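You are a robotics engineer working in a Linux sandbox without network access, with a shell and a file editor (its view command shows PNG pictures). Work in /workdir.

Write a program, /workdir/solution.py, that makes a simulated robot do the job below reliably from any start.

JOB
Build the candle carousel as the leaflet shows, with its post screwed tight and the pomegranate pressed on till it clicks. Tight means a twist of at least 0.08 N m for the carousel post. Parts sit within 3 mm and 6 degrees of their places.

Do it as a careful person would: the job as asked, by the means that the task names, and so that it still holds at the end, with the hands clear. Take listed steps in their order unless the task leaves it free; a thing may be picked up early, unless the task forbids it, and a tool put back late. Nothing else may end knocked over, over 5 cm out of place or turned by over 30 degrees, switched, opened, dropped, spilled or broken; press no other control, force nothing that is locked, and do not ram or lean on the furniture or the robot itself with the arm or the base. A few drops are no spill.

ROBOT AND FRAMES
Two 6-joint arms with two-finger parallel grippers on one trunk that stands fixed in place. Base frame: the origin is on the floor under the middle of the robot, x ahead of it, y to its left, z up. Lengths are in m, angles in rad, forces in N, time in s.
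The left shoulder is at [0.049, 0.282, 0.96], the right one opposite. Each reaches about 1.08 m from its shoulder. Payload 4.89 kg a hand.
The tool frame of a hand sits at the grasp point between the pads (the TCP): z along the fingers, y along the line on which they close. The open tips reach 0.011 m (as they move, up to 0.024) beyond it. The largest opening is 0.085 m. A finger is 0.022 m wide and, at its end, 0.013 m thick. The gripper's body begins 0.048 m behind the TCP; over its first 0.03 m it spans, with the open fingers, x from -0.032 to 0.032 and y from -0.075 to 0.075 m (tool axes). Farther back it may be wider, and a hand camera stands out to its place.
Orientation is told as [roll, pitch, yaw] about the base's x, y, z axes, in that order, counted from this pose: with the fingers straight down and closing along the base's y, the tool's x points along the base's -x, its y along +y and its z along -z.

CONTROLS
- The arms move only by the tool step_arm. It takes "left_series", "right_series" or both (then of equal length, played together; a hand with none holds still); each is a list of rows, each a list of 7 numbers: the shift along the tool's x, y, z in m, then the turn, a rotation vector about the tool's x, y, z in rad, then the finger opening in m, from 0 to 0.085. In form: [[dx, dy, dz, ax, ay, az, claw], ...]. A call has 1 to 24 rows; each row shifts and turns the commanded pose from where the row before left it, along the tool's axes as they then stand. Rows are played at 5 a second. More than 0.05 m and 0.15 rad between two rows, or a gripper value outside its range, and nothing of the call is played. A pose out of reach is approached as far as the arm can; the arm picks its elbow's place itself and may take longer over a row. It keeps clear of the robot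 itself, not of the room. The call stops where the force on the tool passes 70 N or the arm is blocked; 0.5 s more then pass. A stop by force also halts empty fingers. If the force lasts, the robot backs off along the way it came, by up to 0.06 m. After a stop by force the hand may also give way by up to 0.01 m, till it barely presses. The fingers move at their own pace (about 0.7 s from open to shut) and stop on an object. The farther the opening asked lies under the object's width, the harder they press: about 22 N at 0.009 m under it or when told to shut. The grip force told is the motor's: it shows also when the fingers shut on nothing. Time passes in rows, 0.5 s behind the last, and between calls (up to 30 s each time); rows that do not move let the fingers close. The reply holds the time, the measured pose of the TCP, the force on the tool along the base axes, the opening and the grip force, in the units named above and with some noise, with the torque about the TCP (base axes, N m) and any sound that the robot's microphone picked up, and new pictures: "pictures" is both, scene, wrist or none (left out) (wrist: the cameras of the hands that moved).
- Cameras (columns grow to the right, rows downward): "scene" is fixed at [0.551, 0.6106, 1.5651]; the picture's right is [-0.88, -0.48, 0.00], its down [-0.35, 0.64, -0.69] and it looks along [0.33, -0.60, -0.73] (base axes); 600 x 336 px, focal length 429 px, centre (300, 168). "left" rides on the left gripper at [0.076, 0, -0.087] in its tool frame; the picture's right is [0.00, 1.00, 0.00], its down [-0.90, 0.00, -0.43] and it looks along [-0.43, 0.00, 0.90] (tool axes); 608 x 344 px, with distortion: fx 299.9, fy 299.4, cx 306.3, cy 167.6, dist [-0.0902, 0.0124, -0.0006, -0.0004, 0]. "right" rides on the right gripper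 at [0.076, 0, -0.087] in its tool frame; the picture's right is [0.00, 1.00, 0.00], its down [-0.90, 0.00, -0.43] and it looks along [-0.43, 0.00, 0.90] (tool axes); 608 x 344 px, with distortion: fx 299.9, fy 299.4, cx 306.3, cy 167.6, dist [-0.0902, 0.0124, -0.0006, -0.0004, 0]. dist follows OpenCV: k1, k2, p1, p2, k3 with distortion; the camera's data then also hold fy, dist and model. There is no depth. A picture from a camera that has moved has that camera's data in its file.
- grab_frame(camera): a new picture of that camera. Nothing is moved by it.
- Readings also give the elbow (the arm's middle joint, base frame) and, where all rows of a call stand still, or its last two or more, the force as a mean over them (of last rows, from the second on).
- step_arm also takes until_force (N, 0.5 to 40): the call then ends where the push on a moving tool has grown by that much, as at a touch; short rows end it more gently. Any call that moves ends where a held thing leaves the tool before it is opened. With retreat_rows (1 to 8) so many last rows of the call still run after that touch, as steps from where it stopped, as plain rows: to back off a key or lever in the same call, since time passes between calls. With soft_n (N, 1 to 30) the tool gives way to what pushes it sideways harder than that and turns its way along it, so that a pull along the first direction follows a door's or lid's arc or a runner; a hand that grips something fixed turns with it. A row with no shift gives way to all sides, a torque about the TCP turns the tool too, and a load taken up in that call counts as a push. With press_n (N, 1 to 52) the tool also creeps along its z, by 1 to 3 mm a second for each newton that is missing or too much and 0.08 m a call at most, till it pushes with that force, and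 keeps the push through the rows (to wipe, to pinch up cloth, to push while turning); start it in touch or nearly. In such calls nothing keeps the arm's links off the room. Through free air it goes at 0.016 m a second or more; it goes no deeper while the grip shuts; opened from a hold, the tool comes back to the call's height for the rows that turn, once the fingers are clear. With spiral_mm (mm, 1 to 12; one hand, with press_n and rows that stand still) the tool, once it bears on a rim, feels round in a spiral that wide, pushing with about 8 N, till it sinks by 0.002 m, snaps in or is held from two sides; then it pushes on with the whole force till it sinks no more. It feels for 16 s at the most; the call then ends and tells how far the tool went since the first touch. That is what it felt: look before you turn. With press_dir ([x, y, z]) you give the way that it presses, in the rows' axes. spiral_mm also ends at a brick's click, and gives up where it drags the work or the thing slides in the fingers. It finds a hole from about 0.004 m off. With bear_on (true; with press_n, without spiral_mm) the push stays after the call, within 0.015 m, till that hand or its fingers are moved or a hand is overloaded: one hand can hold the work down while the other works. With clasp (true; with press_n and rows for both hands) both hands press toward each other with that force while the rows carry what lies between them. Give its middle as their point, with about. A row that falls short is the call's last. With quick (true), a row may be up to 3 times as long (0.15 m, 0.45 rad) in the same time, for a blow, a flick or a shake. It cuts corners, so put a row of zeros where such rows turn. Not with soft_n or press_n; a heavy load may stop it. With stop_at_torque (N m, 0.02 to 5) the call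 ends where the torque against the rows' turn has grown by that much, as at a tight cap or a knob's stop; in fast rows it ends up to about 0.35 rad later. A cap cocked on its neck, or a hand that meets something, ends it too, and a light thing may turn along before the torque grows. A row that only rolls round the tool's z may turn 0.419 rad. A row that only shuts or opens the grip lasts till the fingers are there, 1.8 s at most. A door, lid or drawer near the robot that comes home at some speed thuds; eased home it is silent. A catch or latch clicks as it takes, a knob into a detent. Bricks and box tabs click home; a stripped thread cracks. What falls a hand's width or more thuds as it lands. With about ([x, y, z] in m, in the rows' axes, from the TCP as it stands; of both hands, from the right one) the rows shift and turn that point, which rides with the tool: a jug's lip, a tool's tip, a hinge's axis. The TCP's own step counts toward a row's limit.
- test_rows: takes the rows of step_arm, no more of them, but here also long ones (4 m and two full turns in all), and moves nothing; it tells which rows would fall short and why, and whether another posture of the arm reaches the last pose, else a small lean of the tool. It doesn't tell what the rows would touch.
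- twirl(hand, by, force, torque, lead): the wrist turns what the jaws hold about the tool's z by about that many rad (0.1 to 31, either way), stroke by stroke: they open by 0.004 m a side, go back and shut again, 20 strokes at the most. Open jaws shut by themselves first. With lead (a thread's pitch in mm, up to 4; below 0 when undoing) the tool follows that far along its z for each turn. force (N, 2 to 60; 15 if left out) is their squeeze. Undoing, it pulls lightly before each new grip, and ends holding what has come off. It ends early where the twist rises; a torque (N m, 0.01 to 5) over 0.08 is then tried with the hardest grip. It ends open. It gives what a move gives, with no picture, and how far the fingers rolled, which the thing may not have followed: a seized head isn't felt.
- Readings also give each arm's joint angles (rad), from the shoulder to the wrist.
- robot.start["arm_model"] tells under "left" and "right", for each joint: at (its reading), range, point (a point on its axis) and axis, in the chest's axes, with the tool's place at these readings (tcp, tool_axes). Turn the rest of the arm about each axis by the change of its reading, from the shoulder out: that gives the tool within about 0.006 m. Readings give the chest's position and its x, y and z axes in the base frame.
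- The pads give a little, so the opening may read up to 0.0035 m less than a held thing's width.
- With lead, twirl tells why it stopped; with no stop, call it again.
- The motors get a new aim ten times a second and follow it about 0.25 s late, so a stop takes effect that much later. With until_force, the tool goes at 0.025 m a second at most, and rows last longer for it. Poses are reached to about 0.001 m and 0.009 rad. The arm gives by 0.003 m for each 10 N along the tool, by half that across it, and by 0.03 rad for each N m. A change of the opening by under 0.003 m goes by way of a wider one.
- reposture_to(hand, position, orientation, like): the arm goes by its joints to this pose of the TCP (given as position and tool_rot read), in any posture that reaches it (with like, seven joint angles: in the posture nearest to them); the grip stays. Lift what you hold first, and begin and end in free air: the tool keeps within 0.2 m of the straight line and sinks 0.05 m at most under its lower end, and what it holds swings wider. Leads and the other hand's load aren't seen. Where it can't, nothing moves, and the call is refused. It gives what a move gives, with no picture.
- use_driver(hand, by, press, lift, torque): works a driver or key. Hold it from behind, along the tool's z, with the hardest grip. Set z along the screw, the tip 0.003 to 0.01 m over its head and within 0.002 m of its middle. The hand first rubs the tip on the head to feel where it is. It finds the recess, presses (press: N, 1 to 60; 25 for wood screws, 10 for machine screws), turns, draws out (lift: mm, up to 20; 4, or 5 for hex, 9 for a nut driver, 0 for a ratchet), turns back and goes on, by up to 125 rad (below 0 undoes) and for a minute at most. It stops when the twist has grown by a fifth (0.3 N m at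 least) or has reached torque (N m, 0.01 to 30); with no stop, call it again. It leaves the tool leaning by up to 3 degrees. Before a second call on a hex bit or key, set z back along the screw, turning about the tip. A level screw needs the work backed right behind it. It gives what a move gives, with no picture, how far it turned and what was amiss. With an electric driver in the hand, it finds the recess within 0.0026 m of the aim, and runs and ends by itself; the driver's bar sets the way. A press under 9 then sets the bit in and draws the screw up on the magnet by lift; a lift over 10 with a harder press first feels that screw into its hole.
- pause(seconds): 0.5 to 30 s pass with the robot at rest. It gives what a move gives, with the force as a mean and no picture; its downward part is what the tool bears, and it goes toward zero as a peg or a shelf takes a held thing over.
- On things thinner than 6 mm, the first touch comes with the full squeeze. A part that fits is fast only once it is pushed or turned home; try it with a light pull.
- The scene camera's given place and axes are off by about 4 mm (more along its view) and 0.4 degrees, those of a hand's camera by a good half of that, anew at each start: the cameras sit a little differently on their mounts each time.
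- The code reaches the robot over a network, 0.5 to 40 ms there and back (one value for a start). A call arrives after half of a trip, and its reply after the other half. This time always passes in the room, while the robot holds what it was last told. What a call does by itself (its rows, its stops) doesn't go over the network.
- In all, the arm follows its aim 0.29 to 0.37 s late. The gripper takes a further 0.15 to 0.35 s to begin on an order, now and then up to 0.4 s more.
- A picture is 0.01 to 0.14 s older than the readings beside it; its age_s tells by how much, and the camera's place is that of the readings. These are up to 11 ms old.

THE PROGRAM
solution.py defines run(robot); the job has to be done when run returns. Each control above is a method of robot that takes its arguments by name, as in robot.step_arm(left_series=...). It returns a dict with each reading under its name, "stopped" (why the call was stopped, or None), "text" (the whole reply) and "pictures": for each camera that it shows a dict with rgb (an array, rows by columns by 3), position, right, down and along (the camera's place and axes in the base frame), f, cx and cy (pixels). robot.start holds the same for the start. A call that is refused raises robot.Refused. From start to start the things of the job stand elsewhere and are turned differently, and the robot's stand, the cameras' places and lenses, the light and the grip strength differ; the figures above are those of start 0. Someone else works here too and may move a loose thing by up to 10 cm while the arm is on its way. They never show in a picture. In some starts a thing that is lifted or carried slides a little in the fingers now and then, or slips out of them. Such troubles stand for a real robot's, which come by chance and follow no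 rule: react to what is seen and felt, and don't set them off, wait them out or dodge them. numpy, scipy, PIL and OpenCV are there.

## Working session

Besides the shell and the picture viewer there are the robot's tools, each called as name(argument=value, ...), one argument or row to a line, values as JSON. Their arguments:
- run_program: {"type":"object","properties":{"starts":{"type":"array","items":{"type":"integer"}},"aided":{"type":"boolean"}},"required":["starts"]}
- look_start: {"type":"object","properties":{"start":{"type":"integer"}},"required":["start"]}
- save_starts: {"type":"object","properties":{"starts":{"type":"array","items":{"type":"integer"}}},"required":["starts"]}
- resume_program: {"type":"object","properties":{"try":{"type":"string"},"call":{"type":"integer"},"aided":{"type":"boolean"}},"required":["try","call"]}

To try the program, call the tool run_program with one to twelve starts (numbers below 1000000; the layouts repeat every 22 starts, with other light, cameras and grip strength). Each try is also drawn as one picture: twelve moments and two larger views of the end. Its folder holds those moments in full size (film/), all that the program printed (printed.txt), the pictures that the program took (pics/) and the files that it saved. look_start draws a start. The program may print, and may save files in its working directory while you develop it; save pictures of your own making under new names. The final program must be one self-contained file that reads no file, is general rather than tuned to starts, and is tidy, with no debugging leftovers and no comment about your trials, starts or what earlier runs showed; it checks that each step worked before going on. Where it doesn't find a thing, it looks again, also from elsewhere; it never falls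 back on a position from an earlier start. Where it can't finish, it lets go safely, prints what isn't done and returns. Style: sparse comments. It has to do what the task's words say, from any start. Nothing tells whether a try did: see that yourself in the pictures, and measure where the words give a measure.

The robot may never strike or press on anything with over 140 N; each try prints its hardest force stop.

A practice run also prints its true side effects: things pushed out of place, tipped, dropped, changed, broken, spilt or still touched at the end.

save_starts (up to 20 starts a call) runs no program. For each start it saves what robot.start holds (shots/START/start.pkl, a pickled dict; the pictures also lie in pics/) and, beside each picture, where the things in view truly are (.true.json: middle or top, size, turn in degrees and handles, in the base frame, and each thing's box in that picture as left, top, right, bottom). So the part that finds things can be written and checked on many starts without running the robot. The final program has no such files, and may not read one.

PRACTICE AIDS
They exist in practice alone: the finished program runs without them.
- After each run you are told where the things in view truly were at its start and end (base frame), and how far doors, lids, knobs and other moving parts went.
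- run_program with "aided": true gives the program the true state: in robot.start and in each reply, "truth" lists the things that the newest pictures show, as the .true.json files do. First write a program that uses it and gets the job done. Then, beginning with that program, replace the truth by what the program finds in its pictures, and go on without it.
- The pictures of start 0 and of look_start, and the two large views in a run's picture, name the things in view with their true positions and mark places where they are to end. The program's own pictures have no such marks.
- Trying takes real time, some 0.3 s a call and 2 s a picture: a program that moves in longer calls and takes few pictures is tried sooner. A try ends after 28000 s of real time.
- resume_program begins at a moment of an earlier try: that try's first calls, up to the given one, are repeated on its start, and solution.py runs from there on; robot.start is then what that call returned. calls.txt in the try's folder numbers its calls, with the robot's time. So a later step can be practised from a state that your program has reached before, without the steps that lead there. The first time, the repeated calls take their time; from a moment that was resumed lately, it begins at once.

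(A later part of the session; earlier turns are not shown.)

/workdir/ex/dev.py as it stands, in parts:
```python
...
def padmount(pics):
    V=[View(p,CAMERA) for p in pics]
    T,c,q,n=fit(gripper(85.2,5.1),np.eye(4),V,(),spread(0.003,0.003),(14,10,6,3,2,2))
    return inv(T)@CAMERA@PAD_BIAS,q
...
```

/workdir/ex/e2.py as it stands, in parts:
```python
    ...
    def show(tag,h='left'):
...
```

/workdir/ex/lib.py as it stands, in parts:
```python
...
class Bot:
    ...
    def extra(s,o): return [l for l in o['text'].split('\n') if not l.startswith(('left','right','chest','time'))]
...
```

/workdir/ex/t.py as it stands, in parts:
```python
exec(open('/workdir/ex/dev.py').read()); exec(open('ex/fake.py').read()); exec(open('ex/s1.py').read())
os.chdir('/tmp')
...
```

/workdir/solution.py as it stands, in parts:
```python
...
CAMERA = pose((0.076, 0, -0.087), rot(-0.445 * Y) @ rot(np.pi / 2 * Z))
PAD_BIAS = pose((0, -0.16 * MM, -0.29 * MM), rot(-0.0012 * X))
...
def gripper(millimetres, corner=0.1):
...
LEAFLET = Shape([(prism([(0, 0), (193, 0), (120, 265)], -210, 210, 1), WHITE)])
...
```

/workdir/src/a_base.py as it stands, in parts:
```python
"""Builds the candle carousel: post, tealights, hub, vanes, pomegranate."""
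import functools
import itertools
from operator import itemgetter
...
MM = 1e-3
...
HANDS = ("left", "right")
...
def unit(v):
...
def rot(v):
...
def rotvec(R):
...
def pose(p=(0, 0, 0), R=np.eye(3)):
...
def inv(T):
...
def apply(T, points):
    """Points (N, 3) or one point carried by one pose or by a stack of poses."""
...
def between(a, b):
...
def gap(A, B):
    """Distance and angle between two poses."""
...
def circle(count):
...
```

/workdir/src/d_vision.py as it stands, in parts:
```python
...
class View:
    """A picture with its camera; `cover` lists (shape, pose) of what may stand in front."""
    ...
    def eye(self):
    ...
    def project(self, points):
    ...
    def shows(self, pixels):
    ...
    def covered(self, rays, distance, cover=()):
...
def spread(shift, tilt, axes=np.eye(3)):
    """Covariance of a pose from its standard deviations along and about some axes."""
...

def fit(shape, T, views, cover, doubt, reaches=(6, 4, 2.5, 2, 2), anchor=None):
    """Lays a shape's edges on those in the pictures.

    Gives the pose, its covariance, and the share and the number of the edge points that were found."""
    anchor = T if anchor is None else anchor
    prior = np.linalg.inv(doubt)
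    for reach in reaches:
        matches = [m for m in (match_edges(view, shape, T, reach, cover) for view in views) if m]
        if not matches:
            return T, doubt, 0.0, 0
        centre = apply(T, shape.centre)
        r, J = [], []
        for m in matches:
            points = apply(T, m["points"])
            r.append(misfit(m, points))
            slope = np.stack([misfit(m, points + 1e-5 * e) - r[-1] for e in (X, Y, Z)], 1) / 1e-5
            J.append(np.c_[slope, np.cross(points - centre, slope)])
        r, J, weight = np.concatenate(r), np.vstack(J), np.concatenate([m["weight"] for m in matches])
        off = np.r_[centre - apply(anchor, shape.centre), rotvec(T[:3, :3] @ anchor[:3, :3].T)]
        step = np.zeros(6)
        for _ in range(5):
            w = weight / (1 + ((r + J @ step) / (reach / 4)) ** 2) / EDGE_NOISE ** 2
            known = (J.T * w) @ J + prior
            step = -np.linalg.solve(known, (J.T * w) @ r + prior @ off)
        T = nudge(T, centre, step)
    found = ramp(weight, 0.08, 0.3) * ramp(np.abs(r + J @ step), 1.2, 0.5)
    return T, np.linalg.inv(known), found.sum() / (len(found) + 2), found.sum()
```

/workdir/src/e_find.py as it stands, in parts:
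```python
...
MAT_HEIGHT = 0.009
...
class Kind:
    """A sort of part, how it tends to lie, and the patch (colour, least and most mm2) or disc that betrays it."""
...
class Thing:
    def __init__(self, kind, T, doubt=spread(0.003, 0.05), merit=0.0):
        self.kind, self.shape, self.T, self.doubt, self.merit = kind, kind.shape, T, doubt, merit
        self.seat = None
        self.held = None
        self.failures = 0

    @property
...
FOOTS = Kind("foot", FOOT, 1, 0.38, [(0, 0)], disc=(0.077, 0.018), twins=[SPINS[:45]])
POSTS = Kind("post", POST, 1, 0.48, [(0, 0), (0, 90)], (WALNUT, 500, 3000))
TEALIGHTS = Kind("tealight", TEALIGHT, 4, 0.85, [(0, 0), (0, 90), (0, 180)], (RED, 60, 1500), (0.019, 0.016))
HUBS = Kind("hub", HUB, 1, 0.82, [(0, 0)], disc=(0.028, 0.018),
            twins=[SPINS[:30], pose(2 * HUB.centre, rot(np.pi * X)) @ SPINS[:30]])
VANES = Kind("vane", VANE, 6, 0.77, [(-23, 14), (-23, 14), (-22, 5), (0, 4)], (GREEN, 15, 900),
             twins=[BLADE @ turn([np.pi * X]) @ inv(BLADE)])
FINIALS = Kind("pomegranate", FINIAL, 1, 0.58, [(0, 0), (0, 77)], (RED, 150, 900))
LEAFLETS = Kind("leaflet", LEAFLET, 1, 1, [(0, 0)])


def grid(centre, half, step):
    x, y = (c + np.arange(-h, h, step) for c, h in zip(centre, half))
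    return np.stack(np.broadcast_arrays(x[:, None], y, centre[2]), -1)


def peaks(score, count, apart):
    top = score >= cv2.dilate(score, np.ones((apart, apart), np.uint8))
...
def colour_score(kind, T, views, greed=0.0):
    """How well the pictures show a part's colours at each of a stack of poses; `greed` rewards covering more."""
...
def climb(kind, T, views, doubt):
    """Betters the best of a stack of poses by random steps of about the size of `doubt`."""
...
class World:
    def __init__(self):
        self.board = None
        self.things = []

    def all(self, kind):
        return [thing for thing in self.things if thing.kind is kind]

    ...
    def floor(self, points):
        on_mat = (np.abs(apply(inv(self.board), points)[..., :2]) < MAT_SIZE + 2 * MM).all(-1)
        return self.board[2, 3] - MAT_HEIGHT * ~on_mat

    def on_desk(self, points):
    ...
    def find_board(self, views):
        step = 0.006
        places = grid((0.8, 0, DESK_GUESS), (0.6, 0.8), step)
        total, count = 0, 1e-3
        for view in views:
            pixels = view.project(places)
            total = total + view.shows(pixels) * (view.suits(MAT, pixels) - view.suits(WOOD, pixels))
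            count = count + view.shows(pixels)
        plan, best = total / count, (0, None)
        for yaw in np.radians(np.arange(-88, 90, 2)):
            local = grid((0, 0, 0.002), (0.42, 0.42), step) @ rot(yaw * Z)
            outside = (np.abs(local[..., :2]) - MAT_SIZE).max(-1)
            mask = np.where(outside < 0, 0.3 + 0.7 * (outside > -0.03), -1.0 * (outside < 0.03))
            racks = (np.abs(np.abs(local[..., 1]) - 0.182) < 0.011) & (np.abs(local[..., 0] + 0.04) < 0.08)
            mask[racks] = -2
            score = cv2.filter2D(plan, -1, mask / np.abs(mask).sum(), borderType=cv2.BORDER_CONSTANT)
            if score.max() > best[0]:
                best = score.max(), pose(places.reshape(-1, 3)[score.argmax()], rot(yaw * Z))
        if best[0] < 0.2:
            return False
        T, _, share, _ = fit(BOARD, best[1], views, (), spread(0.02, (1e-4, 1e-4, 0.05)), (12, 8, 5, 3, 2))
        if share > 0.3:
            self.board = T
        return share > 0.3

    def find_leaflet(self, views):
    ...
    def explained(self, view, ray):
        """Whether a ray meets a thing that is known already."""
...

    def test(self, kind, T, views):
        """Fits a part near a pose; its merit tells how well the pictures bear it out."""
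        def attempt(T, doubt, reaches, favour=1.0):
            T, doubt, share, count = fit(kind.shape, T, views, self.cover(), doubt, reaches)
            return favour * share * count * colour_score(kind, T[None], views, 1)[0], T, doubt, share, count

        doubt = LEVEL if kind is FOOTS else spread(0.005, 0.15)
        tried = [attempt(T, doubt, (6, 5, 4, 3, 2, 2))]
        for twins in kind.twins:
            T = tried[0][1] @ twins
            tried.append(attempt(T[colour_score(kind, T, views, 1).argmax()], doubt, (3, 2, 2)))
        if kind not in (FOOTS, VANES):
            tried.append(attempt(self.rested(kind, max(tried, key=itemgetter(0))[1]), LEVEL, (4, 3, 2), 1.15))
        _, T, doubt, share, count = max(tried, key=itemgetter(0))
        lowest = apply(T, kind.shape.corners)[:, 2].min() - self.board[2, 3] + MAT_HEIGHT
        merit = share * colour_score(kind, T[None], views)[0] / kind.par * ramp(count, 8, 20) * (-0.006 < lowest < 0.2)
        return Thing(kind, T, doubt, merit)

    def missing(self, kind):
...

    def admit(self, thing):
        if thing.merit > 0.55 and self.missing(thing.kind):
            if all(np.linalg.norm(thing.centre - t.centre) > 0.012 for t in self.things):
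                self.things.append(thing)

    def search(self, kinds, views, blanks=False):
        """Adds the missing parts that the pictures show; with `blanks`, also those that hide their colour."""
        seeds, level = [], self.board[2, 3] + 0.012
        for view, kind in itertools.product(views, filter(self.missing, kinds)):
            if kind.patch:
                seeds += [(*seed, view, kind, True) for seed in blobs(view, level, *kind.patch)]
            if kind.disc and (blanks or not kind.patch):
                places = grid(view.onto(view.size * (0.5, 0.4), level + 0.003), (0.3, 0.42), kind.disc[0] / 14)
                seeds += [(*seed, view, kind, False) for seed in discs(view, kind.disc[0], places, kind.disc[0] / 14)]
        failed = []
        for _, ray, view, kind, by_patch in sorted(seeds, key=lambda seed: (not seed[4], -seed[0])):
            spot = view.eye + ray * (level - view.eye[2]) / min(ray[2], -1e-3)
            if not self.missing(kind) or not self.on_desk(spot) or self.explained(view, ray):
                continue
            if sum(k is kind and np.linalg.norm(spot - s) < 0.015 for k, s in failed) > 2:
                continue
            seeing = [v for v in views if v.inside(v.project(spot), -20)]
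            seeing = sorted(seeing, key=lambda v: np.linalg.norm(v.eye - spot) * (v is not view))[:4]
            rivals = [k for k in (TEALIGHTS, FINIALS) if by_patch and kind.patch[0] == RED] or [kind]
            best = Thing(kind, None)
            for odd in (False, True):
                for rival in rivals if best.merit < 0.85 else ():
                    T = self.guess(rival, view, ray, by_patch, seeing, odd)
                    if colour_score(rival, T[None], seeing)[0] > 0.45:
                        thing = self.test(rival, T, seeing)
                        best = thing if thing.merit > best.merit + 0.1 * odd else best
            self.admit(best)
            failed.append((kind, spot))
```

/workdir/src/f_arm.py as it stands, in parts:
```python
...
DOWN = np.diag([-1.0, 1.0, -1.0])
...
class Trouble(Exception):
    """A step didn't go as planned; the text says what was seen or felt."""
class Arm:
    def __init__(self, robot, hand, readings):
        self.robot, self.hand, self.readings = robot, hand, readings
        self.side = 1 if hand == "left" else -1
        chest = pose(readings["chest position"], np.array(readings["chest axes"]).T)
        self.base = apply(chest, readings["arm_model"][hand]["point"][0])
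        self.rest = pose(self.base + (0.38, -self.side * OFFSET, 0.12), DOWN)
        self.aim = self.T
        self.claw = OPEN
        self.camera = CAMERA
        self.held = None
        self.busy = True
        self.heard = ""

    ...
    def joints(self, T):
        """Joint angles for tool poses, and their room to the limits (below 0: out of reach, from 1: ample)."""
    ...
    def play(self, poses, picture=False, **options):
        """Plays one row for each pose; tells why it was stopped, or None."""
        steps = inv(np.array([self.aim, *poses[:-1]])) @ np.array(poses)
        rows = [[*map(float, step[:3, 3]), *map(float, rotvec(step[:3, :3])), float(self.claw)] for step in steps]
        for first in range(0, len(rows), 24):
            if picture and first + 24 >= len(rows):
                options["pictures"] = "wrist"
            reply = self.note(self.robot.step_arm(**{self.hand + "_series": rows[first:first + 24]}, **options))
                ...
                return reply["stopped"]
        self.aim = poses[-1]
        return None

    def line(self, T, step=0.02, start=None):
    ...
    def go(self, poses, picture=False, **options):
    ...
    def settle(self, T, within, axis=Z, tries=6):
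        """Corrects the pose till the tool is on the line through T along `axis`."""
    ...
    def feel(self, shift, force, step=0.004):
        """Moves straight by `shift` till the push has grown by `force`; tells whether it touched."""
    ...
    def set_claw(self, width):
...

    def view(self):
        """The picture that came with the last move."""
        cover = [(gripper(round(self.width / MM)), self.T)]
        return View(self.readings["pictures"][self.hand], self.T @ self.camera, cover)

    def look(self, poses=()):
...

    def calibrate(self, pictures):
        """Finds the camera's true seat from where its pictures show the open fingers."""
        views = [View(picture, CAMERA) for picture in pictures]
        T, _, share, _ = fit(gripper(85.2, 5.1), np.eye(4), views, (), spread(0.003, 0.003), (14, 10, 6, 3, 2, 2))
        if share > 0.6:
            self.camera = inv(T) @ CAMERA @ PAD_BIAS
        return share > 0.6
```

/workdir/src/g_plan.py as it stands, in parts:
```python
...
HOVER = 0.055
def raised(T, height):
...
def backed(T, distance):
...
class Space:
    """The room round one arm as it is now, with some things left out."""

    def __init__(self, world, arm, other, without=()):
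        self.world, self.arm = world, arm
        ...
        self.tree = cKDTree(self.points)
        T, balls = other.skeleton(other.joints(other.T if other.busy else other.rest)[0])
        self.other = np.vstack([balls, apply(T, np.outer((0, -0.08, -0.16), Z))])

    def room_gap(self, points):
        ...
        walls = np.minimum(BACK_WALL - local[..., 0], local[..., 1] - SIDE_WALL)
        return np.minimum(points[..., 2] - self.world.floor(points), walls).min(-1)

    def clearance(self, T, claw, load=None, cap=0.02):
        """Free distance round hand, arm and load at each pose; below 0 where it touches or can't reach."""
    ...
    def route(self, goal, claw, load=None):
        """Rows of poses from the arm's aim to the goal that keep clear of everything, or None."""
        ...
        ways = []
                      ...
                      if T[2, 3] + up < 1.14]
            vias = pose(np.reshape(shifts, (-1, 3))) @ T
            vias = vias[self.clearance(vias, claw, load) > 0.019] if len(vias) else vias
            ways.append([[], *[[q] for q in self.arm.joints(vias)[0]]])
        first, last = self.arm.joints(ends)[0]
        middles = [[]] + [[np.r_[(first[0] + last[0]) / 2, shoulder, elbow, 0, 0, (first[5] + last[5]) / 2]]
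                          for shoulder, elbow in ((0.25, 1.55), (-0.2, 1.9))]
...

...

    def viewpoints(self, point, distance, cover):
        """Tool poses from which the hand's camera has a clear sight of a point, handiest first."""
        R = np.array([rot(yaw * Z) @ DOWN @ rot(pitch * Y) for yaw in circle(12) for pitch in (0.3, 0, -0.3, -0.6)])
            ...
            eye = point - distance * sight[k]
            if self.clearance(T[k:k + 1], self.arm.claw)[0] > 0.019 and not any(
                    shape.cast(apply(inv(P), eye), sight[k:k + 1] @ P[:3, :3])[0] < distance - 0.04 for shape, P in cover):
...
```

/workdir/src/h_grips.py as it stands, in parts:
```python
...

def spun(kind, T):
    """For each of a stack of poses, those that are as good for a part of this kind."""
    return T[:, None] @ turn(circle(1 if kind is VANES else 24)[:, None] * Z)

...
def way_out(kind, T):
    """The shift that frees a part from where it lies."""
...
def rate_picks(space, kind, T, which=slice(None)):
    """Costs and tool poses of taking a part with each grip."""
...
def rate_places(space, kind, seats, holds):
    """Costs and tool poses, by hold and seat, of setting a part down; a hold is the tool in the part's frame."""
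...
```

```bash
cd /workdir; python - <<'EOF'
import re
def sub(f,a,b,n=1):
    s=open(f).read(); assert s.count(a)>=1,(f,a); open(f,'w').write(s.replace(a,b) if n==0 else s.replace(a,b,n))
e='src/e_find.py'
sub(e,'''        self.seat = None
        self.held = None
        self.failures = 0
''','''        self.base = self.seat = None
        self.held = None
        self.fast = False
        self.failures = {}
''')
sub(e,'''    def __init__(self, kind, T, doubt=spread(0.003, 0.05), merit=0.0):
        self.kind, self.shape, self.T, self.doubt, self.merit = kind, kind.shape, T, doubt, merit
''','''    """A part at a pose; `held` is its pose in the tool's frame, `seat` the number of its place on `base`."""

    def __init__(self, kind, T, merit=0.0):
        self.kind, self.shape, self.T, self.merit = kind, kind.shape, T, merit
''')
sub(e,'''        self.things = []

    def all''','''        self.things = []
        self.unknown_height = 0.17

    def all''')
sub(e,'''        return self.board[2, 3] - MAT_HEIGHT * ~on_mat
''','''        height = self.board[2, 3] - MAT_HEIGHT * ~on_mat
        for foot in self.all(FOOTS):
            height = np.where(np.linalg.norm(points[..., :2] - foot.T[:2, 3], axis=-1) < 0.077, foot.T[2, 3], height)
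        return height
''')
sub(e,'''        return Thing(kind, T, doubt, merit)
''','''        return Thing(kind, T, merit)
''')
sub(e,'''            T, doubt, share, count = fit(kind.shape, T, views, self.cover(), doubt, reaches)
            return favour * share * count * colour_score(kind, T[None], views, 1)[0], T, doubt, share, count
''','''            T, share, count = fit(kind.shape, T, views, self.cover(*without), doubt, reaches)
            return favour * share * count * colour_score(kind, T[None], views, 1)[0], T, share, count
''')
sub(e,'''    def test(self, kind, T, views):''','''    def test(self, kind, T, views, without=()):''')
sub(e,'''        _, T, doubt, share, count = max(tried''','''        _, T, share, count = max(tried''')
sub(e,'T, _, share, _ = fit(','T, share, _ = fit(',0)
sub('src/f_arm.py','T, _, share, _ = fit(','T, share, _ = fit(',0)
d='src/d_vision.py'
sub(d,'''def fit(shape, T, views, cover, doubt, reaches=(6, 4, 2.5, 2, 2), anchor=None):
    """Lays a shape's edges on those in the pictures.

    Gives the pose, its covariance, and the share and the number of the edge points that were found."""
    anchor = T if anchor is None else anchor
    prior = np.linalg.inv(doubt)
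''','''def fit(shape, T, views, cover, doubt, reaches=(6, 4, 2.5, 2, 2)):
    """Lays a shape's edges on those in the pictures; gives the pose and the share and number of points found."""
    anchor, prior = T, np.linalg.inv(doubt)
''')
sub(d,"return T, doubt, 0.0, 0","return T, 0.0, 0")
sub(d,"return T, np.linalg.inv(known), found.sum()","return T, found.sum()")
sub('ex/dev.py','T,c,q,n=fit','T,q,n=fit')
open(e,'a').write('''
    def search_all(self, views, blanks=False):
        for kinds in ([FOOTS], [VANES], [TEALIGHTS, FINIALS], [HUBS], [POSTS]):
            self.search(kinds, views, blanks)

    def move(self, thing, T):
        """Notes a new pose; what sits on the thing goes along."""
        change, thing.T = T @ inv(thing.T), T
        for other in self.things:
            if other.base is thing:
                self.move(other, change @ other.T)

    def exposed(self, thing, view):
        """The share of a thing that a picture ought to show."""
        points = apply(thing.T, thing.kind.points)
        rays, distance = unit(points - view.eye), np.linalg.norm(points - view.eye, axis=1)
        return np.mean(view.shows(view.project(points)) & ~view.covered(rays, distance, self.cover(thing)[1:]))

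    def refit(self, thing, views):
        """Brings a loose thing's pose up to date, or forgets the thing if it isn't there."""
        found = self.test(thing.kind, thing.T, views, [thing])
        if found.merit > 0.55:
            thing.T = found.T
        else:
            self.things.remove(thing)
        return found.merit > 0.55

    def update(self, view, wanted):
        """Checks the wanted thing and its neighbours against a picture; tells whether all are as they were."""
        same = True
        for thing in [t for t in self.things if t.kind in STEPS and t.base is None and t.held is None]:
            before = thing.T
            if thing is wanted or (np.linalg.norm(thing.centre - view.eye) < 0.3 and self.exposed(thing, view) > 0.8
                                   and colour_score(thing.kind, thing.T[None], [view])[0] < 0.6):
                same &= self.refit(thing, [view]) and offset(thing.kind, before, thing.T) < 0.004
        self.search_all([view])
        return same
''')
sub(e,'''LEAFLETS = Kind("leaflet", LEAFLET, 1, 1, [(0, 0)])
''','''LEAFLETS = Kind("leaflet", LEAFLET, 1, 1, [(0, 0)])
STEPS = (POSTS, TEALIGHTS, HUBS, VANES, FINIALS)


def offset(kind, A, B):
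    """How far a part's ends lie apart between two poses; a round part's turn about its axis doesn't count."""
    ends = kind.shape.corners if kind is VANES else kind.shape.corners * Z
    return np.linalg.norm(apply(A, ends) - apply(B, ends), axis=1).max()
''')
f='src/f_arm.py'
sub(f,'''        self.aim = poses[-1]
''','''        self.aim = poses[-1]
''')
sub(f,'''        for first in range(0, len(rows), 24):''','''        self.busy = True
        for first in range(0, len(rows), 24):''')
sub(f,'''    def view(self):
        """The picture that came with the last move."""
        cover = [(gripper(round(self.width / MM)), self.T)]
        return View(self.readings["pictures"][self.hand], self.T @ self.camera, cover)
''','''    def view(self):
        """The picture that came with the last move."""
        cover = [(gripper(round(self.width / MM)), self.T)]
        return View(self.readings["pictures"][self.hand], self.T @ self.camera, cover)
''')
sub(f,'''    def calibrate(self, pictures):
        """Finds the camera's true seat from where its pictures show the open fingers."""
        views = [View(picture, CAMERA) for picture in pictures]
        T, share, _ = fit(gripper(85.2, 5.1), np.eye(4), views, (), spread(0.003, 0.003), (14, 10, 6, 3, 2, 2))
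        if share > 0.6:
            self.camera = inv(T) @ CAMERA @ PAD_BIAS
        return share > 0.6
''','''    def calibrate(self, views):
        """Finds the camera's true seat from where its pictures show the open fingers."""
        bare = [copy.copy(view) for view in views]
        for view in bare:
            view.T, view.cover = CAMERA, []
        T, share, _ = fit(gripper(85.2, 5.1), np.eye(4), bare, (), spread(0.003, 0.003), (14, 10, 6, 3, 2, 2))
        if share > 0.6:
            camera = inv(T) @ CAMERA @ PAD_BIAS
            for view in views:
                view.T = view.T @ inv(self.camera) @ camera
            self.camera = camera
''')
sub('src/a_base.py','import functools\n','import copy\nimport functools\n')
g='src/g_plan.py'
sub(g,'''        return np.minimum(points[..., 2] - self.world.floor(points), walls).min(-1)''','''        return np.minimum(points[..., 2] - self.world.floor(points) - self.world.unknown_height, walls).min(-1)''')
sub(g,'''    def viewpoints(self, point, distance, cover):
        """Tool poses from which the hand's camera has a clear sight of a point, handiest first."""''','''    def viewpoints(self, point, distance, cover, used=()):
        """Tool poses from which the hand's camera has a clear and new sight of a point, handiest first."""''')
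sub(g,'''            if self.clearance(T[k:k + 1], self.arm.claw)[0] > 0.019 and not any(''','''            if any(np.linalg.norm(eye - view.eye) < 0.3 * distance for view in used):
                continue
            if self.clearance(T[k:k + 1], self.arm.claw)[0] > 0.019 and not any(''')
sub(g,'''            vias = pose(np.reshape(shifts, (-1, 3))) @ T
''','''            vias = pose([-0.06 * T[:3, 2], *shifts]) @ T
''')
sub(g,'''            vias = vias[self.clearance(vias, claw, load) > 0.019] if len(vias) else vias
''','''            vias = vias[self.clearance(vias, claw, load) > 0.019]
''')
sub(g,'''        middles = [[]] + [[np.r_''','''        middles = [[]] + [[np.r_''')
EOF
cat > src/i_job.py <<'EOF'

# ---------------------------------------------------------------- the job

SURVEY = ((-0.07, 0.3), (0.15, 0.31), (0.15, 0.1), (-0.07, 0.1))
HOPS = ((0, 0), (0, 1), (0, -1), (1, 0), (-1, 0), (0, 2), (0, -2), (1, 1), (-1, -1), (1, -1), (-1, 1), (2, 0), (-2, 0))
THREAD = 0.004
TIGHT = 0.12


class NoWay(Trouble):
    """No free way leads there; nothing has moved."""


class Job:
    def __init__(self, robot):
        readings = dict(robot.start)
        self.arms = [Arm(robot, hand, readings) for hand in HANDS]
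        self.world = World()

    # ---- getting about

    def other(self, arm):
        return self.arms[arm is self.arms[0]]

    def space(self, arm, *without, now=False):
        other = self.other(arm)
        return Space(self.world, arm, other, other.T if now else other.rest, without)

    def way(self, arm, goals):
        space = self.space(arm, now=True)
        load = arm.held and (arm.held.shape, arm.held.held)
        for goal in itertools.islice(goals, 5):
            rows = space.route(goal, arm.claw, load)
            if rows:
                return rows
        raise NoWay(f"no free way for the {arm.hand} hand")

    def park(self, arm):
        if arm.busy:
            arm.go(self.way(arm, [arm.rest]))
            arm.busy = False

    def travel(self, arm, goals):
        """Goes to the first goal that can be reached and gives the picture from there."""
        self.park(self.other(arm))
        return arm.look(self.way(arm, goals))

    def inspect(self, point, distance, used=(), arms=None):
        """A picture of a point from a place not used yet, or None."""
        arms = arms or sorted(self.arms, key=lambda a: np.linalg.norm(a.base - point) - 0.1 * a.busy)
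        for arm in arms:
            sights = list(itertools.islice(self.space(arm).viewpoints(point, distance, self.world.cover()[1:], used), 5))
            try:
                if sights and not any(a.held for a in self.arms):
                    return self.travel(arm, sights)
            except NoWay:
                pass
        return None

    # ---- finding the parts

    def survey(self):
        world, views = self.world, [arm.view() for arm in self.arms]
        for arm, view in zip(self.arms, views):
            arm.calibrate([view])
        if not world.find_board(views):
            raise Trouble("the mat wasn't found")
        world.find_leaflet(views)
        for arm, first in zip(self.arms[::-1], views[::-1]):
            own = [self.inspect(apply(world.board, (x, y * arm.side, 0)), 0.36, arms=[arm]) for x, y in SURVEY]
            own = [view for view in own if view]
            arm.calibrate([first, *own])
            views += own
        world.find_board(views)
        world.find_leaflet(views)
        world.admit(world.test(POSTS, world.board @ pose(0.11 * X), views[2:]))
        world.search_all(views)
        world.unknown_height = 0.0

    def look_around(self, near):
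        """Looks for the missing parts, first at unexplained patches and near a point, then all over the desk."""
        world, views = self.world, []
        spots = apply(world.board, grid((0.1, -0.08, 0), (0.2, 0.45), 0.17).reshape(-1, 3))
        spots = [near, near, *sorted(spots, key=lambda spot: np.linalg.norm(spot - near))]
        while spots and world.lacking():
            hints = [hint for hint in world.hints if sum(np.linalg.norm(hint - v.aimed) < 0.04 for v in views) < 2]
            point = hints[0] if hints else spots.pop(0)
            view = self.inspect(point, 0.22 if hints else 0.32, views)
            world.hints = hints[view is None:]
            if view:
                view.aimed = point
                views.append(view)
                world.search_all(views[-2:], blanks=len(views) > 2)

    # ---- taking a part

    def free_seats(self, kind):
        taken = [thing.seat for thing in self.world.all(kind) if thing.base]
        return [k for k in range(len(kind.joint.seats)) if k not in taken]

    def options(self, thing, T):
        """The ways of bringing a part from pose T to a seat, as (cost, arm, grip, tool pose), cheapest first."""
        kind, base, found = thing.kind, self.world.all(thing.kind.joint.base)[0], []
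        seats = base.T @ kind.joint.seats[self.free_seats(kind)]
        for arm in self.arms:
            cost, tools = rate_picks(self.space(arm, thing), kind, T)
            which = np.flatnonzero(cost < np.inf)
            if len(which):
                cost[which] += rate_places(self.space(arm, thing, base), kind, seats, kind.grips.after[which])[0].min(1)
                found += [(cost[k] + thing.failures.get((arm.hand, k), 0) - 0.2 * arm.busy, arm, k, tools[k])
                          for k in which if cost[k] < np.inf]
        return sorted(found, key=itemgetter(0))

    def fetch(self, kind):
        """Takes the loose part that most risks being shut in by the others."""
        world, foot = self.world, self.world.all(FOOTS)[0]
        loose = sorted((t for t in world.all(kind) if not t.base), key=lambda t: np.linalg.norm(t.centre - foot.centre))
        for thing in loose:
            for _, arm, grip, tool in self.options(thing, thing.T)[:8]:
                try:
                    return self.take(arm, thing, grip, tool)
                except NoWay:
                    thing.failures[arm.hand, grip] = thing.failures.get((arm.hand, grip), 0) + 3
        raise Trouble(f"no grip suits a {kind.name}")

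    def take(self, arm, thing, grip, tool):
        kind, grips = thing.kind, thing.kind.grips
        arm.claw = grips.opening
        before = thing.T
        if not self.world.update(self.travel(arm, [backed(tool, HOVER)]), thing):
            print(f"things near a {kind.name} aren't where they were")
            return
        thing.failures[arm.hand, grip] = thing.failures.get((arm.hand, grip), 0) + 1
        tool = min((spun(kind, thing.T[None], 360)[0] @ grips.before[grip]), key=lambda T: gap(T, tool)[1])
        arm.go(arm.line(backed(tool, 0.02), 0.012), until_force=5)
        arm.settle(backed(tool, 0.02), 0.0006, tool[:3, 2])
        if arm.feel(tool[:3, 3] - arm.aim[:3, 3], 4, 0.003) and gap(arm.T, tool)[0] > 0.002:
            arm.go(arm.line(backed(arm.aim, HOVER)))
            raise Trouble(f"the fingers met something on their way to a {kind.name}")
        arm.set_claw(grips.width - 0.01)
        if not arm.grips(grips.width):
            width = arm.width
            arm.set_claw(grips.opening)
            arm.go(arm.line(backed(arm.aim, HOVER)))
            raise Trouble(f"the fingers closed to {width / MM:.1f} mm on a {kind.name}")
        thing.held = pose(apply(inv(arm.T), tool[:3, 3]) * (1, 0, 1)) @ inv(grips.after[grip])
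        arm.held = thing
        if arm.feel(way_out(kind, thing.T), 12):
            self.let_go(arm)
            raise Trouble(f"a {kind.name} is stuck")
        arm.go(arm.line(backed(arm.aim, 0.03)))

    def let_go(self, arm):
        """Opens the fingers a little and draws them back; gives the picture from there."""
        thing = arm.held
        thing.T, thing.held, arm.held = arm.T @ thing.held, None, None
        arm.set_claw(thing.kind.grips.width + 0.006)
        return arm.look(arm.line(backed(arm.aim, HOVER), 0.012))

    # ---- putting it in its place

    def sight_load(self, arm, view):
        """Measures how the part sits in the fingers."""
        thing, tool = arm.held, arm.T
        kind, start, cover = thing.kind, tool @ thing.held, self.world.cover(arm.held)[:0]
        loose = 0.05 if kind is FINIALS else 0.003
        doubt = spread((0.004, 0.0005, 0.003), (loose, 0.12, loose), tool[:3, :3])
        T, share, count = fit(thing.shape, start, [view], cover, doubt, (10, 6, 4, 2.5, 2, 2))
        if share < 0.7 * kind.par or offset(kind, start, T) > 0.003:
            second = fit(thing.shape, climb(kind, start[None], [view], doubt * 2), [view], cover, doubt)
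            T, share, count = max((T, share, count), second, key=lambda found: found[1] * found[2])
        thing.T, thing.held = T, inv(tool) @ T
        return share

    def sight_base(self, base, view):
        cover = self.world.cover(base)
        doubt = spread((0.003, 0.003, 0.0005), (0.003, 0.003, 0.08))
        T, share, count = fit(base.shape, base.T, [view], cover, doubt, (7, 5, 3, 2, 2))
        if share > 0.5 * base.kind.par:
            self.world.move(base, T)
        return share

    def best_seat(self, arm):
        thing = arm.held
        kind, base, free = thing.kind, self.world.all(thing.kind.joint.base)[0], self.free_seats(thing.kind)
        cost, tools = rate_places(self.space(arm, base), kind, base.T @ kind.joint.seats[free], inv(thing.held)[None])
        if cost.min() == np.inf:
            raise Trouble(f"the {kind.name} can't be put in as it is held")
        return free[cost.argmin()], tools[0, cost.argmin()]

    def deliver(self, arm):
        thing, world = arm.held, self.world
        kind, joint, base = thing.kind, thing.kind.joint, world.all(thing.kind.joint.base)[0]
        seat, tool = self.best_seat(arm)

        def home():
            poses = spun(kind, base.T[None] @ joint.seats[seat], 360)[0] @ inv(thing.held)
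            return min(poses, key=lambda T: gap(T, tool)[1])

        over = raised(tool, joint.depth + 0.03)
        aside = np.array([over @ pose(s * 0.05 * Y) for s in (1, -1, 0)])
        free = self.space(arm).clearance(aside, arm.claw, (thing.shape, thing.held)) > (0.012, 0.012, 0)
        view = self.travel(arm, aside[free])
        self.sight_load(arm, view)
        self.sight_base(base, view)
        if gap(home(), tool)[0] > 0.006 or gap(home(), tool)[1] > 0.06:
            return
        self.sight_load(arm, arm.look(arm.line(raised(home(), joint.depth + 0.03)) + arm.line(
            raised(home(), joint.depth + 0.008), 0.012, raised(home(), joint.depth + 0.03))))
        if not self.insert(arm, home(), base.T @ joint.seats[seat]):
            arm.go(arm.line(raised(arm.aim, 0.03)))
            raise Trouble(f"the {kind.name} didn't go in")
        thing.base, thing.seat, thing.fast = base, seat, kind is not POSTS
        self.verify(thing, self.let_go(arm))

    def insert(self, arm, home, seat):
        """Lowers the held part into its seat; where it lands on the rim, it is lifted and tried a little aside."""
        kind, joint = arm.held.kind, arm.held.kind.joint
        above, arm.heard = raised(home, joint.depth + 0.003), ""
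        for hop in HOPS:
            arm.settle(pose(seat[:3, :2] @ (hop * joint.play)) @ above, 0.0003)
            height = arm.T[2, 3] - home[2, 3]
            arm.feel((joint.depth - 0.004 - height) * Z, 2, 0.001)
            if arm.T[2, 3] - home[2, 3] < joint.depth - 0.002 or kind is FINIALS:
                arm.feel((home[2, 3] - arm.T[2, 3] - 0.002 - 0.0003 * joint.push) * Z, joint.push, 0.0015)
            if "snap" in arm.heard if kind is FINIALS else arm.T[2, 3] - home[2, 3] < 0.0025 + THREAD * (kind is POSTS):
                return True
            arm.go(arm.line(raised(arm.aim, above[2, 3] - arm.T[2, 3]), 0.004))
        return False

    def verify(self, thing, view):
        """Checks that a part sits in its seat, from a second place too if in doubt; if not, it counts as loose."""
        seat = thing.base.T @ thing.kind.joint.seats[thing.seat]
        slack = THREAD * (not thing.fast)
        views = [view]
        while views[-1]:
            T, share, _ = fit(thing.shape, thing.T, views, self.world.cover(thing), spread(0.001, 0.03))
            if share > 0.5 * thing.kind.par and offset(thing.kind, T, raised(seat, slack)) < 0.0025 + 0.005 * (thing.kind is VANES):
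                thing.T = T
                return
            views.append(self.inspect(thing.centre, 0.2, views) if len(views) < 2 else None)
        thing.base = thing.seat = None
        self.world.refit(thing, views[:-1])
        raise Trouble(f"a {thing.kind.name} doesn't sit in its place")

    def screw(self, post):
        foot, width = post.base, POSTS.grips.width
        arm = min(self.arms, key=lambda a: (not a.busy, np.linalg.norm(a.base - foot.centre)))
        tools = pose(foot.T[:3, 3] + (0.124 + THREAD) * Z, rot(circle(24)[:, None] * Z) @ DOWN)
        tool = tools[np.abs(arm.joints(tools)[0][:, 5]).argmin()]
        arm.claw = POSTS.grips.opening
        self.sight_base(foot, self.travel(arm, [backed(tool, HOVER)]))
        tool[:2, 3] = foot.T[:2, 3]
        arm.go(arm.line(backed(tool, 0.02), 0.012), until_force=5)
        arm.settle(tool, 0.0004)
        for _ in range(5):
            reply = arm.note(arm.robot.twirl(hand=arm.hand, by=12.0, force=15.0, torque=TIGHT, lead=1.0))
            if reply["stopped"]:
                break
        arm.aim = arm.T
        arm.set_claw(POSTS.grips.opening)
        view = arm.look(arm.line(backed(arm.aim, HOVER), 0.012))
        if "torque asked for" not in (reply["stopped"] or ""):
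            raise Trouble(f"the post isn't tight: {reply['stopped']}")
        self.sight_base(foot, view)
        post.T, post.fast = foot.T, True
        self.verify(post, view)

    # ---- the whole

    def step(self):
        """Does the next thing that is due; tells whether anything was."""
        world = self.world
        for arm in self.arms:
            if arm.held and not arm.grips(arm.held.kind.grips.width):
                print(f"a {arm.held.kind.name} slipped out of the fingers")
                self.last_seen = arm.T[:3, 3] * (1, 1, 0) + world.board[2, 3] * Z
                world.things.remove(arm.held)
                arm.held = None
            if arm.held:
                self.deliver(arm)
                return True
        if world.lacking():
            self.look_around(self.last_seen if hasattr(self, "last_seen") else world.board[:3, 3])
        for kind in STEPS:
            for thing in world.all(kind):
                if thing.base and not thing.fast:
                    self.screw(thing)
                    return True
            if self.free_seats(kind):
                self.fetch(kind)
                return True
        return False

    def build(self):
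        self.survey()
        troubles = 0
        while troubles < 15:
            try:
                if not self.step():
                    break
            except Trouble as trouble:
                print(trouble)
                troubles += 1
        for arm in self.arms:
            self.park(arm)


def run(robot):
    Job(robot).build()
EOF
python - <<'EOF'
def sub(f,a,b,n=1):
    s=open(f).read(); assert s.count(a)>=1,(f,a); open(f,'w').write(s.replace(a,b) if n==0 else s.replace(a,b,n))
g='/workdir/src/g_plan.py'
sub(g,"def __init__(self, world, arm, other, without=()):","def __init__(self, world, arm, other, other_pose, without=()):")
sub(g,"other.joints(other.T if other.busy else other.rest)[0]","other.joints(other_pose)[0]")
sub('/workdir/src/h_grips.py','''def spun(kind, T):''','''def spun(kind, T, count=24):''')
sub('/workdir/src/h_grips.py','''circle(1 if kind is VANES else 24)''','''circle(1 if kind is VANES else count)''')
sub('/workdir/src/f_arm.py','''    def view(self):''','''    def grips(self, width):
        return width - min(0.0045, width / 2) < self.width < width + 0.002

    def view(self):''')
e='/workdir/src/e_find.py'
sub(e,'''        self.unknown_height = 0.17
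''','''        self.hints = []
        self.unknown_height = 0.17
''')
sub(e,'''    def admit(self, thing):''','''    def lacking(self):
        return [kind for kind in (FOOTS, *STEPS) if self.missing(kind)]

    def admit(self, thing):''')
sub(e,'''            failed.append((kind, spot))
''','''            failed.append((kind, spot))
            if by_patch and not self.explained(view, ray):
                self.hints.append(spot)
''')
EOF
cat > ex/harness.py <<'EOF'

# ================= development harness (not part of the final program)
import pickle, copyreg, time, os, sys
np.set_printoptions(precision=3, suppress=True, linewidth=170)
KINDS = {k.name: k for k in (FOOTS, *STEPS, LEAFLETS)}
LOG = dict(calls=0, views=[], events=[])
def note(*a):
    with open('notes.txt', 'a') as f: print('[%d]' % LOG['calls'], *a, file=f)
_print = print
def print(*a, **k):
    if 'file' in k: return _print(*a, **k)
    _print('[%d]' % LOG['calls'], *a); note('PRINT', *a)
class Spy:
    def __init__(s, robot): s.r = robot; s.start = robot.start; s.Refused = robot.Refused
    def __getattr__(s, name):
        def call(**k):
            LOG['calls'] += 1
            r = getattr(s.r, name)(**k)
            if 'truth' in r: LOG['truth'] = r['truth']
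            h = 'left' if 'left_series' in k or k.get('hand') == 'left' else 'right'
            heard = [l for l in r['text'].splitlines() if l.startswith('heard')]
            with open('moves.txt', 'a') as f:
                _print(LOG['calls'], name, h, len(k.get(h + '_series', [])), {a: b for a, b in k.items() if 'series' not in a and a != 'hand'}, 't', r.get('time'), r.get(h + '_position'), 'F', r.get(h + '_contact_force'), 'w', r.get(h + '_gripper_width'), r.get('stopped') or '', *heard, file=f)
            if heard: note(*heard)
            if name == 'step_arm' and k.get('pictures'):
                LOG['views'].append(LOG['calls'])
                pickle.dump(dict(pic=r['pictures'][h], cam=h, read={a: b for a, b in r.items() if a not in ('pictures', 'text')}), open('view%d.pkl' % LOG['calls'], 'wb'))
            return r
        return call
def dump_state(job):
    W = job.world; ix = {id(t): k for k, t in enumerate(W.things)}
    things = [dict(t.__dict__, kind=t.kind.name, shape=None, base=ix.get(id(t.base))) for t in W.things]
    arms = [dict(a.__dict__, robot=None, readings=None, held=ix.get(id(a.held))) for a in job.arms]
    rest = {k: v for k, v in job.__dict__.items() if k not in ('arms', 'world')}
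    read = {k: v for k, v in job.arms[0].readings.items() if k != 'pictures'}
    pickle.dump(dict(world=dict(W.__dict__, things=things), arms=arms, rest=rest, read=read, calls=LOG['calls']), open('state%d.pkl' % LOG['calls'], 'wb'))
def load_state(path, robot):
    S = pickle.load(open(path, 'rb')); read = S['read']
    job = Job.__new__(Job); job.__dict__.update(S['rest']); W = job.world = World(); W.__dict__.update(S['world'])
    W.things = []
    for d in S['world']['things']:
        t = Thing(KINDS[d['kind']], d['T']); t.__dict__.update({k: v for k, v in d.items() if k not in ('kind', 'shape')}); W.things.append(t)
    for t in W.things: t.base = None if t.base is None else W.things[t.base]
    job.arms = []
    for d in S['arms']:
        a = Arm(robot, d['hand'], read); a.__dict__.update({k: v for k, v in d.items() if k not in ('robot', 'readings')}); a.held = None if a.held is None else W.things[a.held]; job.arms.append(a)
    LOG['calls'] = S['calls']
    return job
def wrap(cls, name, after=None, before=None):
    old = getattr(cls, name)
    def new(self, *a, **k):
        pre = before(self, *a, **k) if before else None
        r = old(self, *a, **k)
        if after: after(self, r, pre, *a, **k)
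        return r
    setattr(cls, name, new)
def diff(A, B, axes=None):
    axes = A if axes is None else axes
    return 'mm %s deg %s' % (np.round((B[:3, 3] - A[:3, 3]) @ axes[:3, :3] * 1000, 1), np.round(np.degrees(rotvec(B[:3, :3] @ A[:3, :3].T) @ axes[:3, :3]), 1))
def mid(t, T): return T @ pose((0.018, 0, -0.0128) if t.kind is VANES else (0, 0, 0))
wrap(Job, 'step', before=lambda j: dump_state(j))
wrap(Job, 'take', before=lambda j, arm, t, g, tool: note('take', t.kind.name, t.centre, 'tilt %.0f' % np.degrees(between(t.T[:3, 2], Z)), arm.hand, 'grip', g, 'pitch %.0f skew %.1f' % (np.degrees(np.arctan2(t.kind.grips.after[g][0, 2], -t.kind.grips.after[g][2, 2])), gap(t.kind.grips.after[g], t.kind.grips.before[g])[1])))
wrap(Job, 'sight_load', before=lambda j, arm, v: arm.held.held, after=lambda j, r, pre, arm, v: note('  load', r if isinstance(r, bool) else '%.2f' % r, diff(mid(arm.held, pre), mid(arm.held, arm.held.held), np.eye(4))))
wrap(Job, 'sight_base', before=lambda j, b, v: b.T, after=lambda j, r, pre, b, v: note('  base', b.kind.name, r if isinstance(r, bool) else '%.2f' % r, diff(pre, b.T, np.eye(4))))
wrap(Job, 'insert', before=lambda j, *a: LOG['calls'], after=lambda j, r, pre, arm, home, seat: note('  insert', arm.held.kind.name, r, 'calls', LOG['calls'] - pre, 'end', diff(mid(arm.held, home @ arm.held.held), mid(arm.held, arm.T @ arm.held.held), seat)))
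wrap(World, 'refit', before=lambda w, t, v: t.T, after=lambda w, r, pre, t, v: note('  refit', t.kind.name, r, 'offset %.1f' % (1000 * offset(t.kind, pre, t.T))))
wrap(World, 'admit', before=lambda w, t: len(w.things), after=lambda w, r, pre, t: len(w.things) > pre and LOG['calls'] > 12 and note('  found', t.kind.name, t.centre, 'tilt %.0f merit %.2f' % (np.degrees(between(t.T[:3, 2], Z)), t.merit)))
_fit = fit
def fit(shape, T, views, cover, doubt, *a):
    r = _fit(shape, T, views, cover, doubt, *a)
    who = sys._getframe(1).f_code.co_name
    if who in ('verify', 'sight_load', 'sight_base', 'seated'):
        LOG['events'].append((LOG['calls'], who, [k.name for k in KINDS.values() if k.shape is shape][0], T, r, [v.T for v in views]))
        if who in ('verify', 'seated'):
            t = sys._getframe(1).f_locals['thing']; note('  verify', t.kind.name, 'share %.2f n %.0f' % r[1:], diff(mid(t, t.base.T @ t.kind.joint.seats[t.seat]), mid(t, r[0])))
    return r
RESUME = None
def run(robot):
    robot = Spy(robot); t0 = time.process_time()
    job = load_state(RESUME, robot) if RESUME else Job(robot)
    if RESUME: job.survey = lambda: None
    try: job.build()
    finally:
        pickle.dump(LOG['events'], open('events.pkl', 'wb')); dump_state(job)
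        print('cpu %.0f s, time %s' % (time.process_time() - t0, job.arms[0].readings['time']))
EOF
cat > make.sh <<'EOF'
#!/bin/bash
# make.sh [final] | make.sh dev [state.pkl] [extra.py]
cd /workdir
cat src/[a-y]_*.py > solution.py
if [ "$1" != final ]; then cat ex/harness.py >> solution.py
 if [ -n "$2" ] && [ "$2" != - ]; then echo "RESUME='$2'" >> solution.py; fi
 if [ -n "$3" ]; then cat $3 >> solution.py; fi
fi
python -m py_compile solution.py
EOF
chmod +x make.sh; ./make.sh dev; sed -n 1,30p runs/011_start27/calls.txt | cut -c1-150; ls runs/011_start27
```

```text
1 2.3 s step_arm
2 4.0 s step_arm
3 4.0 s grab_frame
4 7.5 s step_arm
5 7.5 s grab_frame
6 10.2 s step_arm
7 10.2 s grab_frame
8 14.9 s step_arm
9 15.0 s grab_frame
10 18.3 s step_arm
11 18.3 s grab_frame
12 21.2 s step_arm
13 23.5 s step_arm
14 25.4 s step_arm
15 25.4 s grab_frame
16 28.9 s step_arm
17 28.9 s grab_frame
18 31.6 s step_arm
19 31.6 s grab_frame
20 36.3 s step_arm
21 36.3 s grab_frame
22 39.6 s step_arm
23 39.6 s grab_frame
24 42.5 s step_arm
25 45.2 s step_arm
26 45.3 s grab_frame
27 46.5 s step_arm
28 47.6 s step_arm
29 48.7 s step_arm
30 49.8 s step_arm
calls.txt
film
film.png
log.pkl
pics
printed.txt
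solution.py
```

run_program(
  starts=[0,10],
)

```text
start 0: the program ran to its end; ended at 1750 s after 1409 calls; force stops 0; side effects: carousel light1 is still touched; picture: runs/015_start0/film.png
truly, at the start (base frame, m): red tealight middle [0.936, 0.156, 0.751], turned 103.0 degrees; red tealight middle [0.881, 0.261, 0.751], turned 13.0 degrees; red tealight middle [0.883, -0.153, 0.751], turned 9.0 degrees; red tealight middle [0.843, -0.327, 0.751], turned 16.0 degrees; slotted wooden hub middle [0.908, 0.068, 0.748], turned 21.0 degrees; melon vane middle [0.708, 0.122, 0.748], turned -76.0 degrees; melon vane middle [0.748, 0.231, 0.748], turned -46.0 degrees; melon vane middle [1.035, 0.288, 0.739], turned 114.0 degrees; melon vane middle [0.967, -0.292, 0.743], turned 172.0 degrees; melon vane middle [0.743, -0.346, 0.748], turned 21.0 degrees; melon vane middle [0.965, -0.212, 0.743], turned 169.0 degrees; carousel post middle [0.945, -0.02, 0.817], turned 0.0 degrees; pomegranate finial middle [0.801, 0.099, 0.765], turned -85.0 degrees
truly, at the end (base frame, m): red tealight middle [0.743, -0.056, 0.769], turned 109.0 degrees; red tealight middle [0.439, 0.286, 1.06], turned -30.0 degrees; red tealight middle [0.742, 0.017, 0.769], turned -15.0 degrees; red tealight middle [0.843, -0.327, 0.751], turned 16.0 degrees; slotted wooden hub middle [0.908, 0.068, 0.748], turned 21.0 degrees; melon vane middle [0.708, 0.122, 0.748], turned -76.0 degrees; melon vane middle [0.748, 0.232, 0.748], turned -46.0 degrees; melon vane middle [1.035, 0.288, 0.739], turned 114.0 degrees; melon vane middle [0.965, -0.292, 0.743], turned 171.0 degrees; melon vane middle [0.743, -0.346, 0.748], turned 21.0 degrees; melon vane middle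 [0.964, -0.212, 0.743], turned 168.0 degrees; carousel post middle [0.777, -0.02, 0.835], turned 5.0 degrees; pomegranate finial middle [0.801, 0.099, 0.765], turned -85.0 degrees
[11] things near a post aren't where they were
[181] the tealight didn't go in
[264] the tealight didn't go in
[361] the tealight didn't go in
[448] the tealight didn't go in
[541] the tealight didn't go in
[634] the tealight didn't go in
[711] the tealight didn't go in
[796] the tealight didn't go in
[888] the tealight didn't go in
[963] the tealight didn't go in
[1061] the tealight didn't go in
[1140] the tealight didn't go in
[1221] the tealight didn't go in
[1308] the tealight didn't go in
[1408] the tealight didn't go in
[1409] cpu 71 s, time 1750.2

start 10: the program crashed; ended at 404 s after 187 calls; force stops 0; side effects: carousel light1 is still touched; picture: runs/015_start10/film.png
truly, at the start (base frame, m): red tealight middle [0.725, 0.336, 0.751], turned 46.0 degrees; red tealight middle [0.664, 0.32, 0.751], turned 92.0 degrees; red tealight middle [0.996, -0.199, 0.742], turned 15.0 degrees; red tealight middle [0.926, -0.176, 0.751], turned 52.0 degrees; slotted wooden hub middle [0.68, 0.155, 0.748], turned 15.0 degrees; melon vane middle [0.68, 0.246, 0.759], turned 90.0 degrees; melon vane middle [0.909, 0.296, 0.748], turned 164.0 degrees; melon vane middle [0.81, 0.246, 0.759], turned 90.0 degrees; melon vane middle [0.639, -0.185, 0.747], turned 98.0 degrees; melon vane middle [0.703, -0.299, 0.743], turned 103.0 degrees; melon vane middle [0.808, -0.114, 0.748], turned 132.0 degrees; carousel post middle [0.895, 0.03, 0.817], turned 0.0 degrees; pomegranate finial middle [0.868, -0.273, 0.765], turned -84.0 degrees; marble carousel foot middle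 [0.73, 0.03, 0.753], turned -90.0 degrees; carousel board middle [0.785, 0.03, 0.746], turned -90.0 degrees
truly, at the end (base frame, m): red tealight middle [0.725, 0.336, 0.751], turned 46.0 degrees; red tealight middle [0.769, 0.066, 0.805], turned 31.0 degrees; red tealight middle [0.996, -0.199, 0.742], turned 15.0 degrees; red tealight middle [0.694, 0.066, 0.769], turned 40.0 degrees; slotted wooden hub middle [0.68, 0.155, 0.748], turned 15.0 degrees; melon vane middle [0.68, 0.246, 0.759], turned 90.0 degrees; melon vane middle [0.909, 0.296, 0.748], turned 164.0 degrees; melon vane middle [0.81, 0.246, 0.759], turned 90.0 degrees; melon vane middle [0.639, -0.184, 0.747], turned 98.0 degrees; melon vane middle [0.703, -0.298, 0.743], turned 103.0 degrees; melon vane middle [0.808, -0.114, 0.748], turned 132.0 degrees; carousel post middle [0.73, 0.03, 0.835], turned 3.0 degrees; pomegranate finial middle [0.868, -0.273, 0.765], turned -84.0 degrees; marble carousel foot middle [0.73, 0.03, 0.753], turned -90.0 degrees; carousel board middle [0.785, 0.03, 0.746], turned -90.0 degrees; carousel leaflet middle [1.076, 0.086, 0.863], turned -91.0 degrees
[187] the tealight didn't go in
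[187] no free way for the left hand
[187] no free way for the left hand
[187] no free way for the left hand
[187] no free way for the left hand
[187] no free way for the left hand
[187] no free way for the left hand
[187] no free way for the left hand
[187] no free way for the left hand
[187] no free way for the left hand
[187] no free way for the left hand
[187] no free way for the left hand
[187] no free way for the left hand
[187] no free way for the left hand
[187] no free way for the left hand
[187] cpu 56 s, time 404.1
Traceback (most recent call last):
  File "solution.py", line 1561, in run
    try: job.build()
         ~~~~~~~~~^^
  File "solution.py", line 1475, in build
    self.park(arm)
    ~~~~~~~~~^^^^^
  File "solution.py", line 1209, in park
    arm.go(self.way(arm, [arm.rest]))
           ~~~~~~~~^^^^^^^^^^^^^^^^^
  File "solution.py", line 1205, in way
    raise NoWay(f"no free way for the {arm.hand} hand")
<run_path>.NoWay: no free way for the left hand
```

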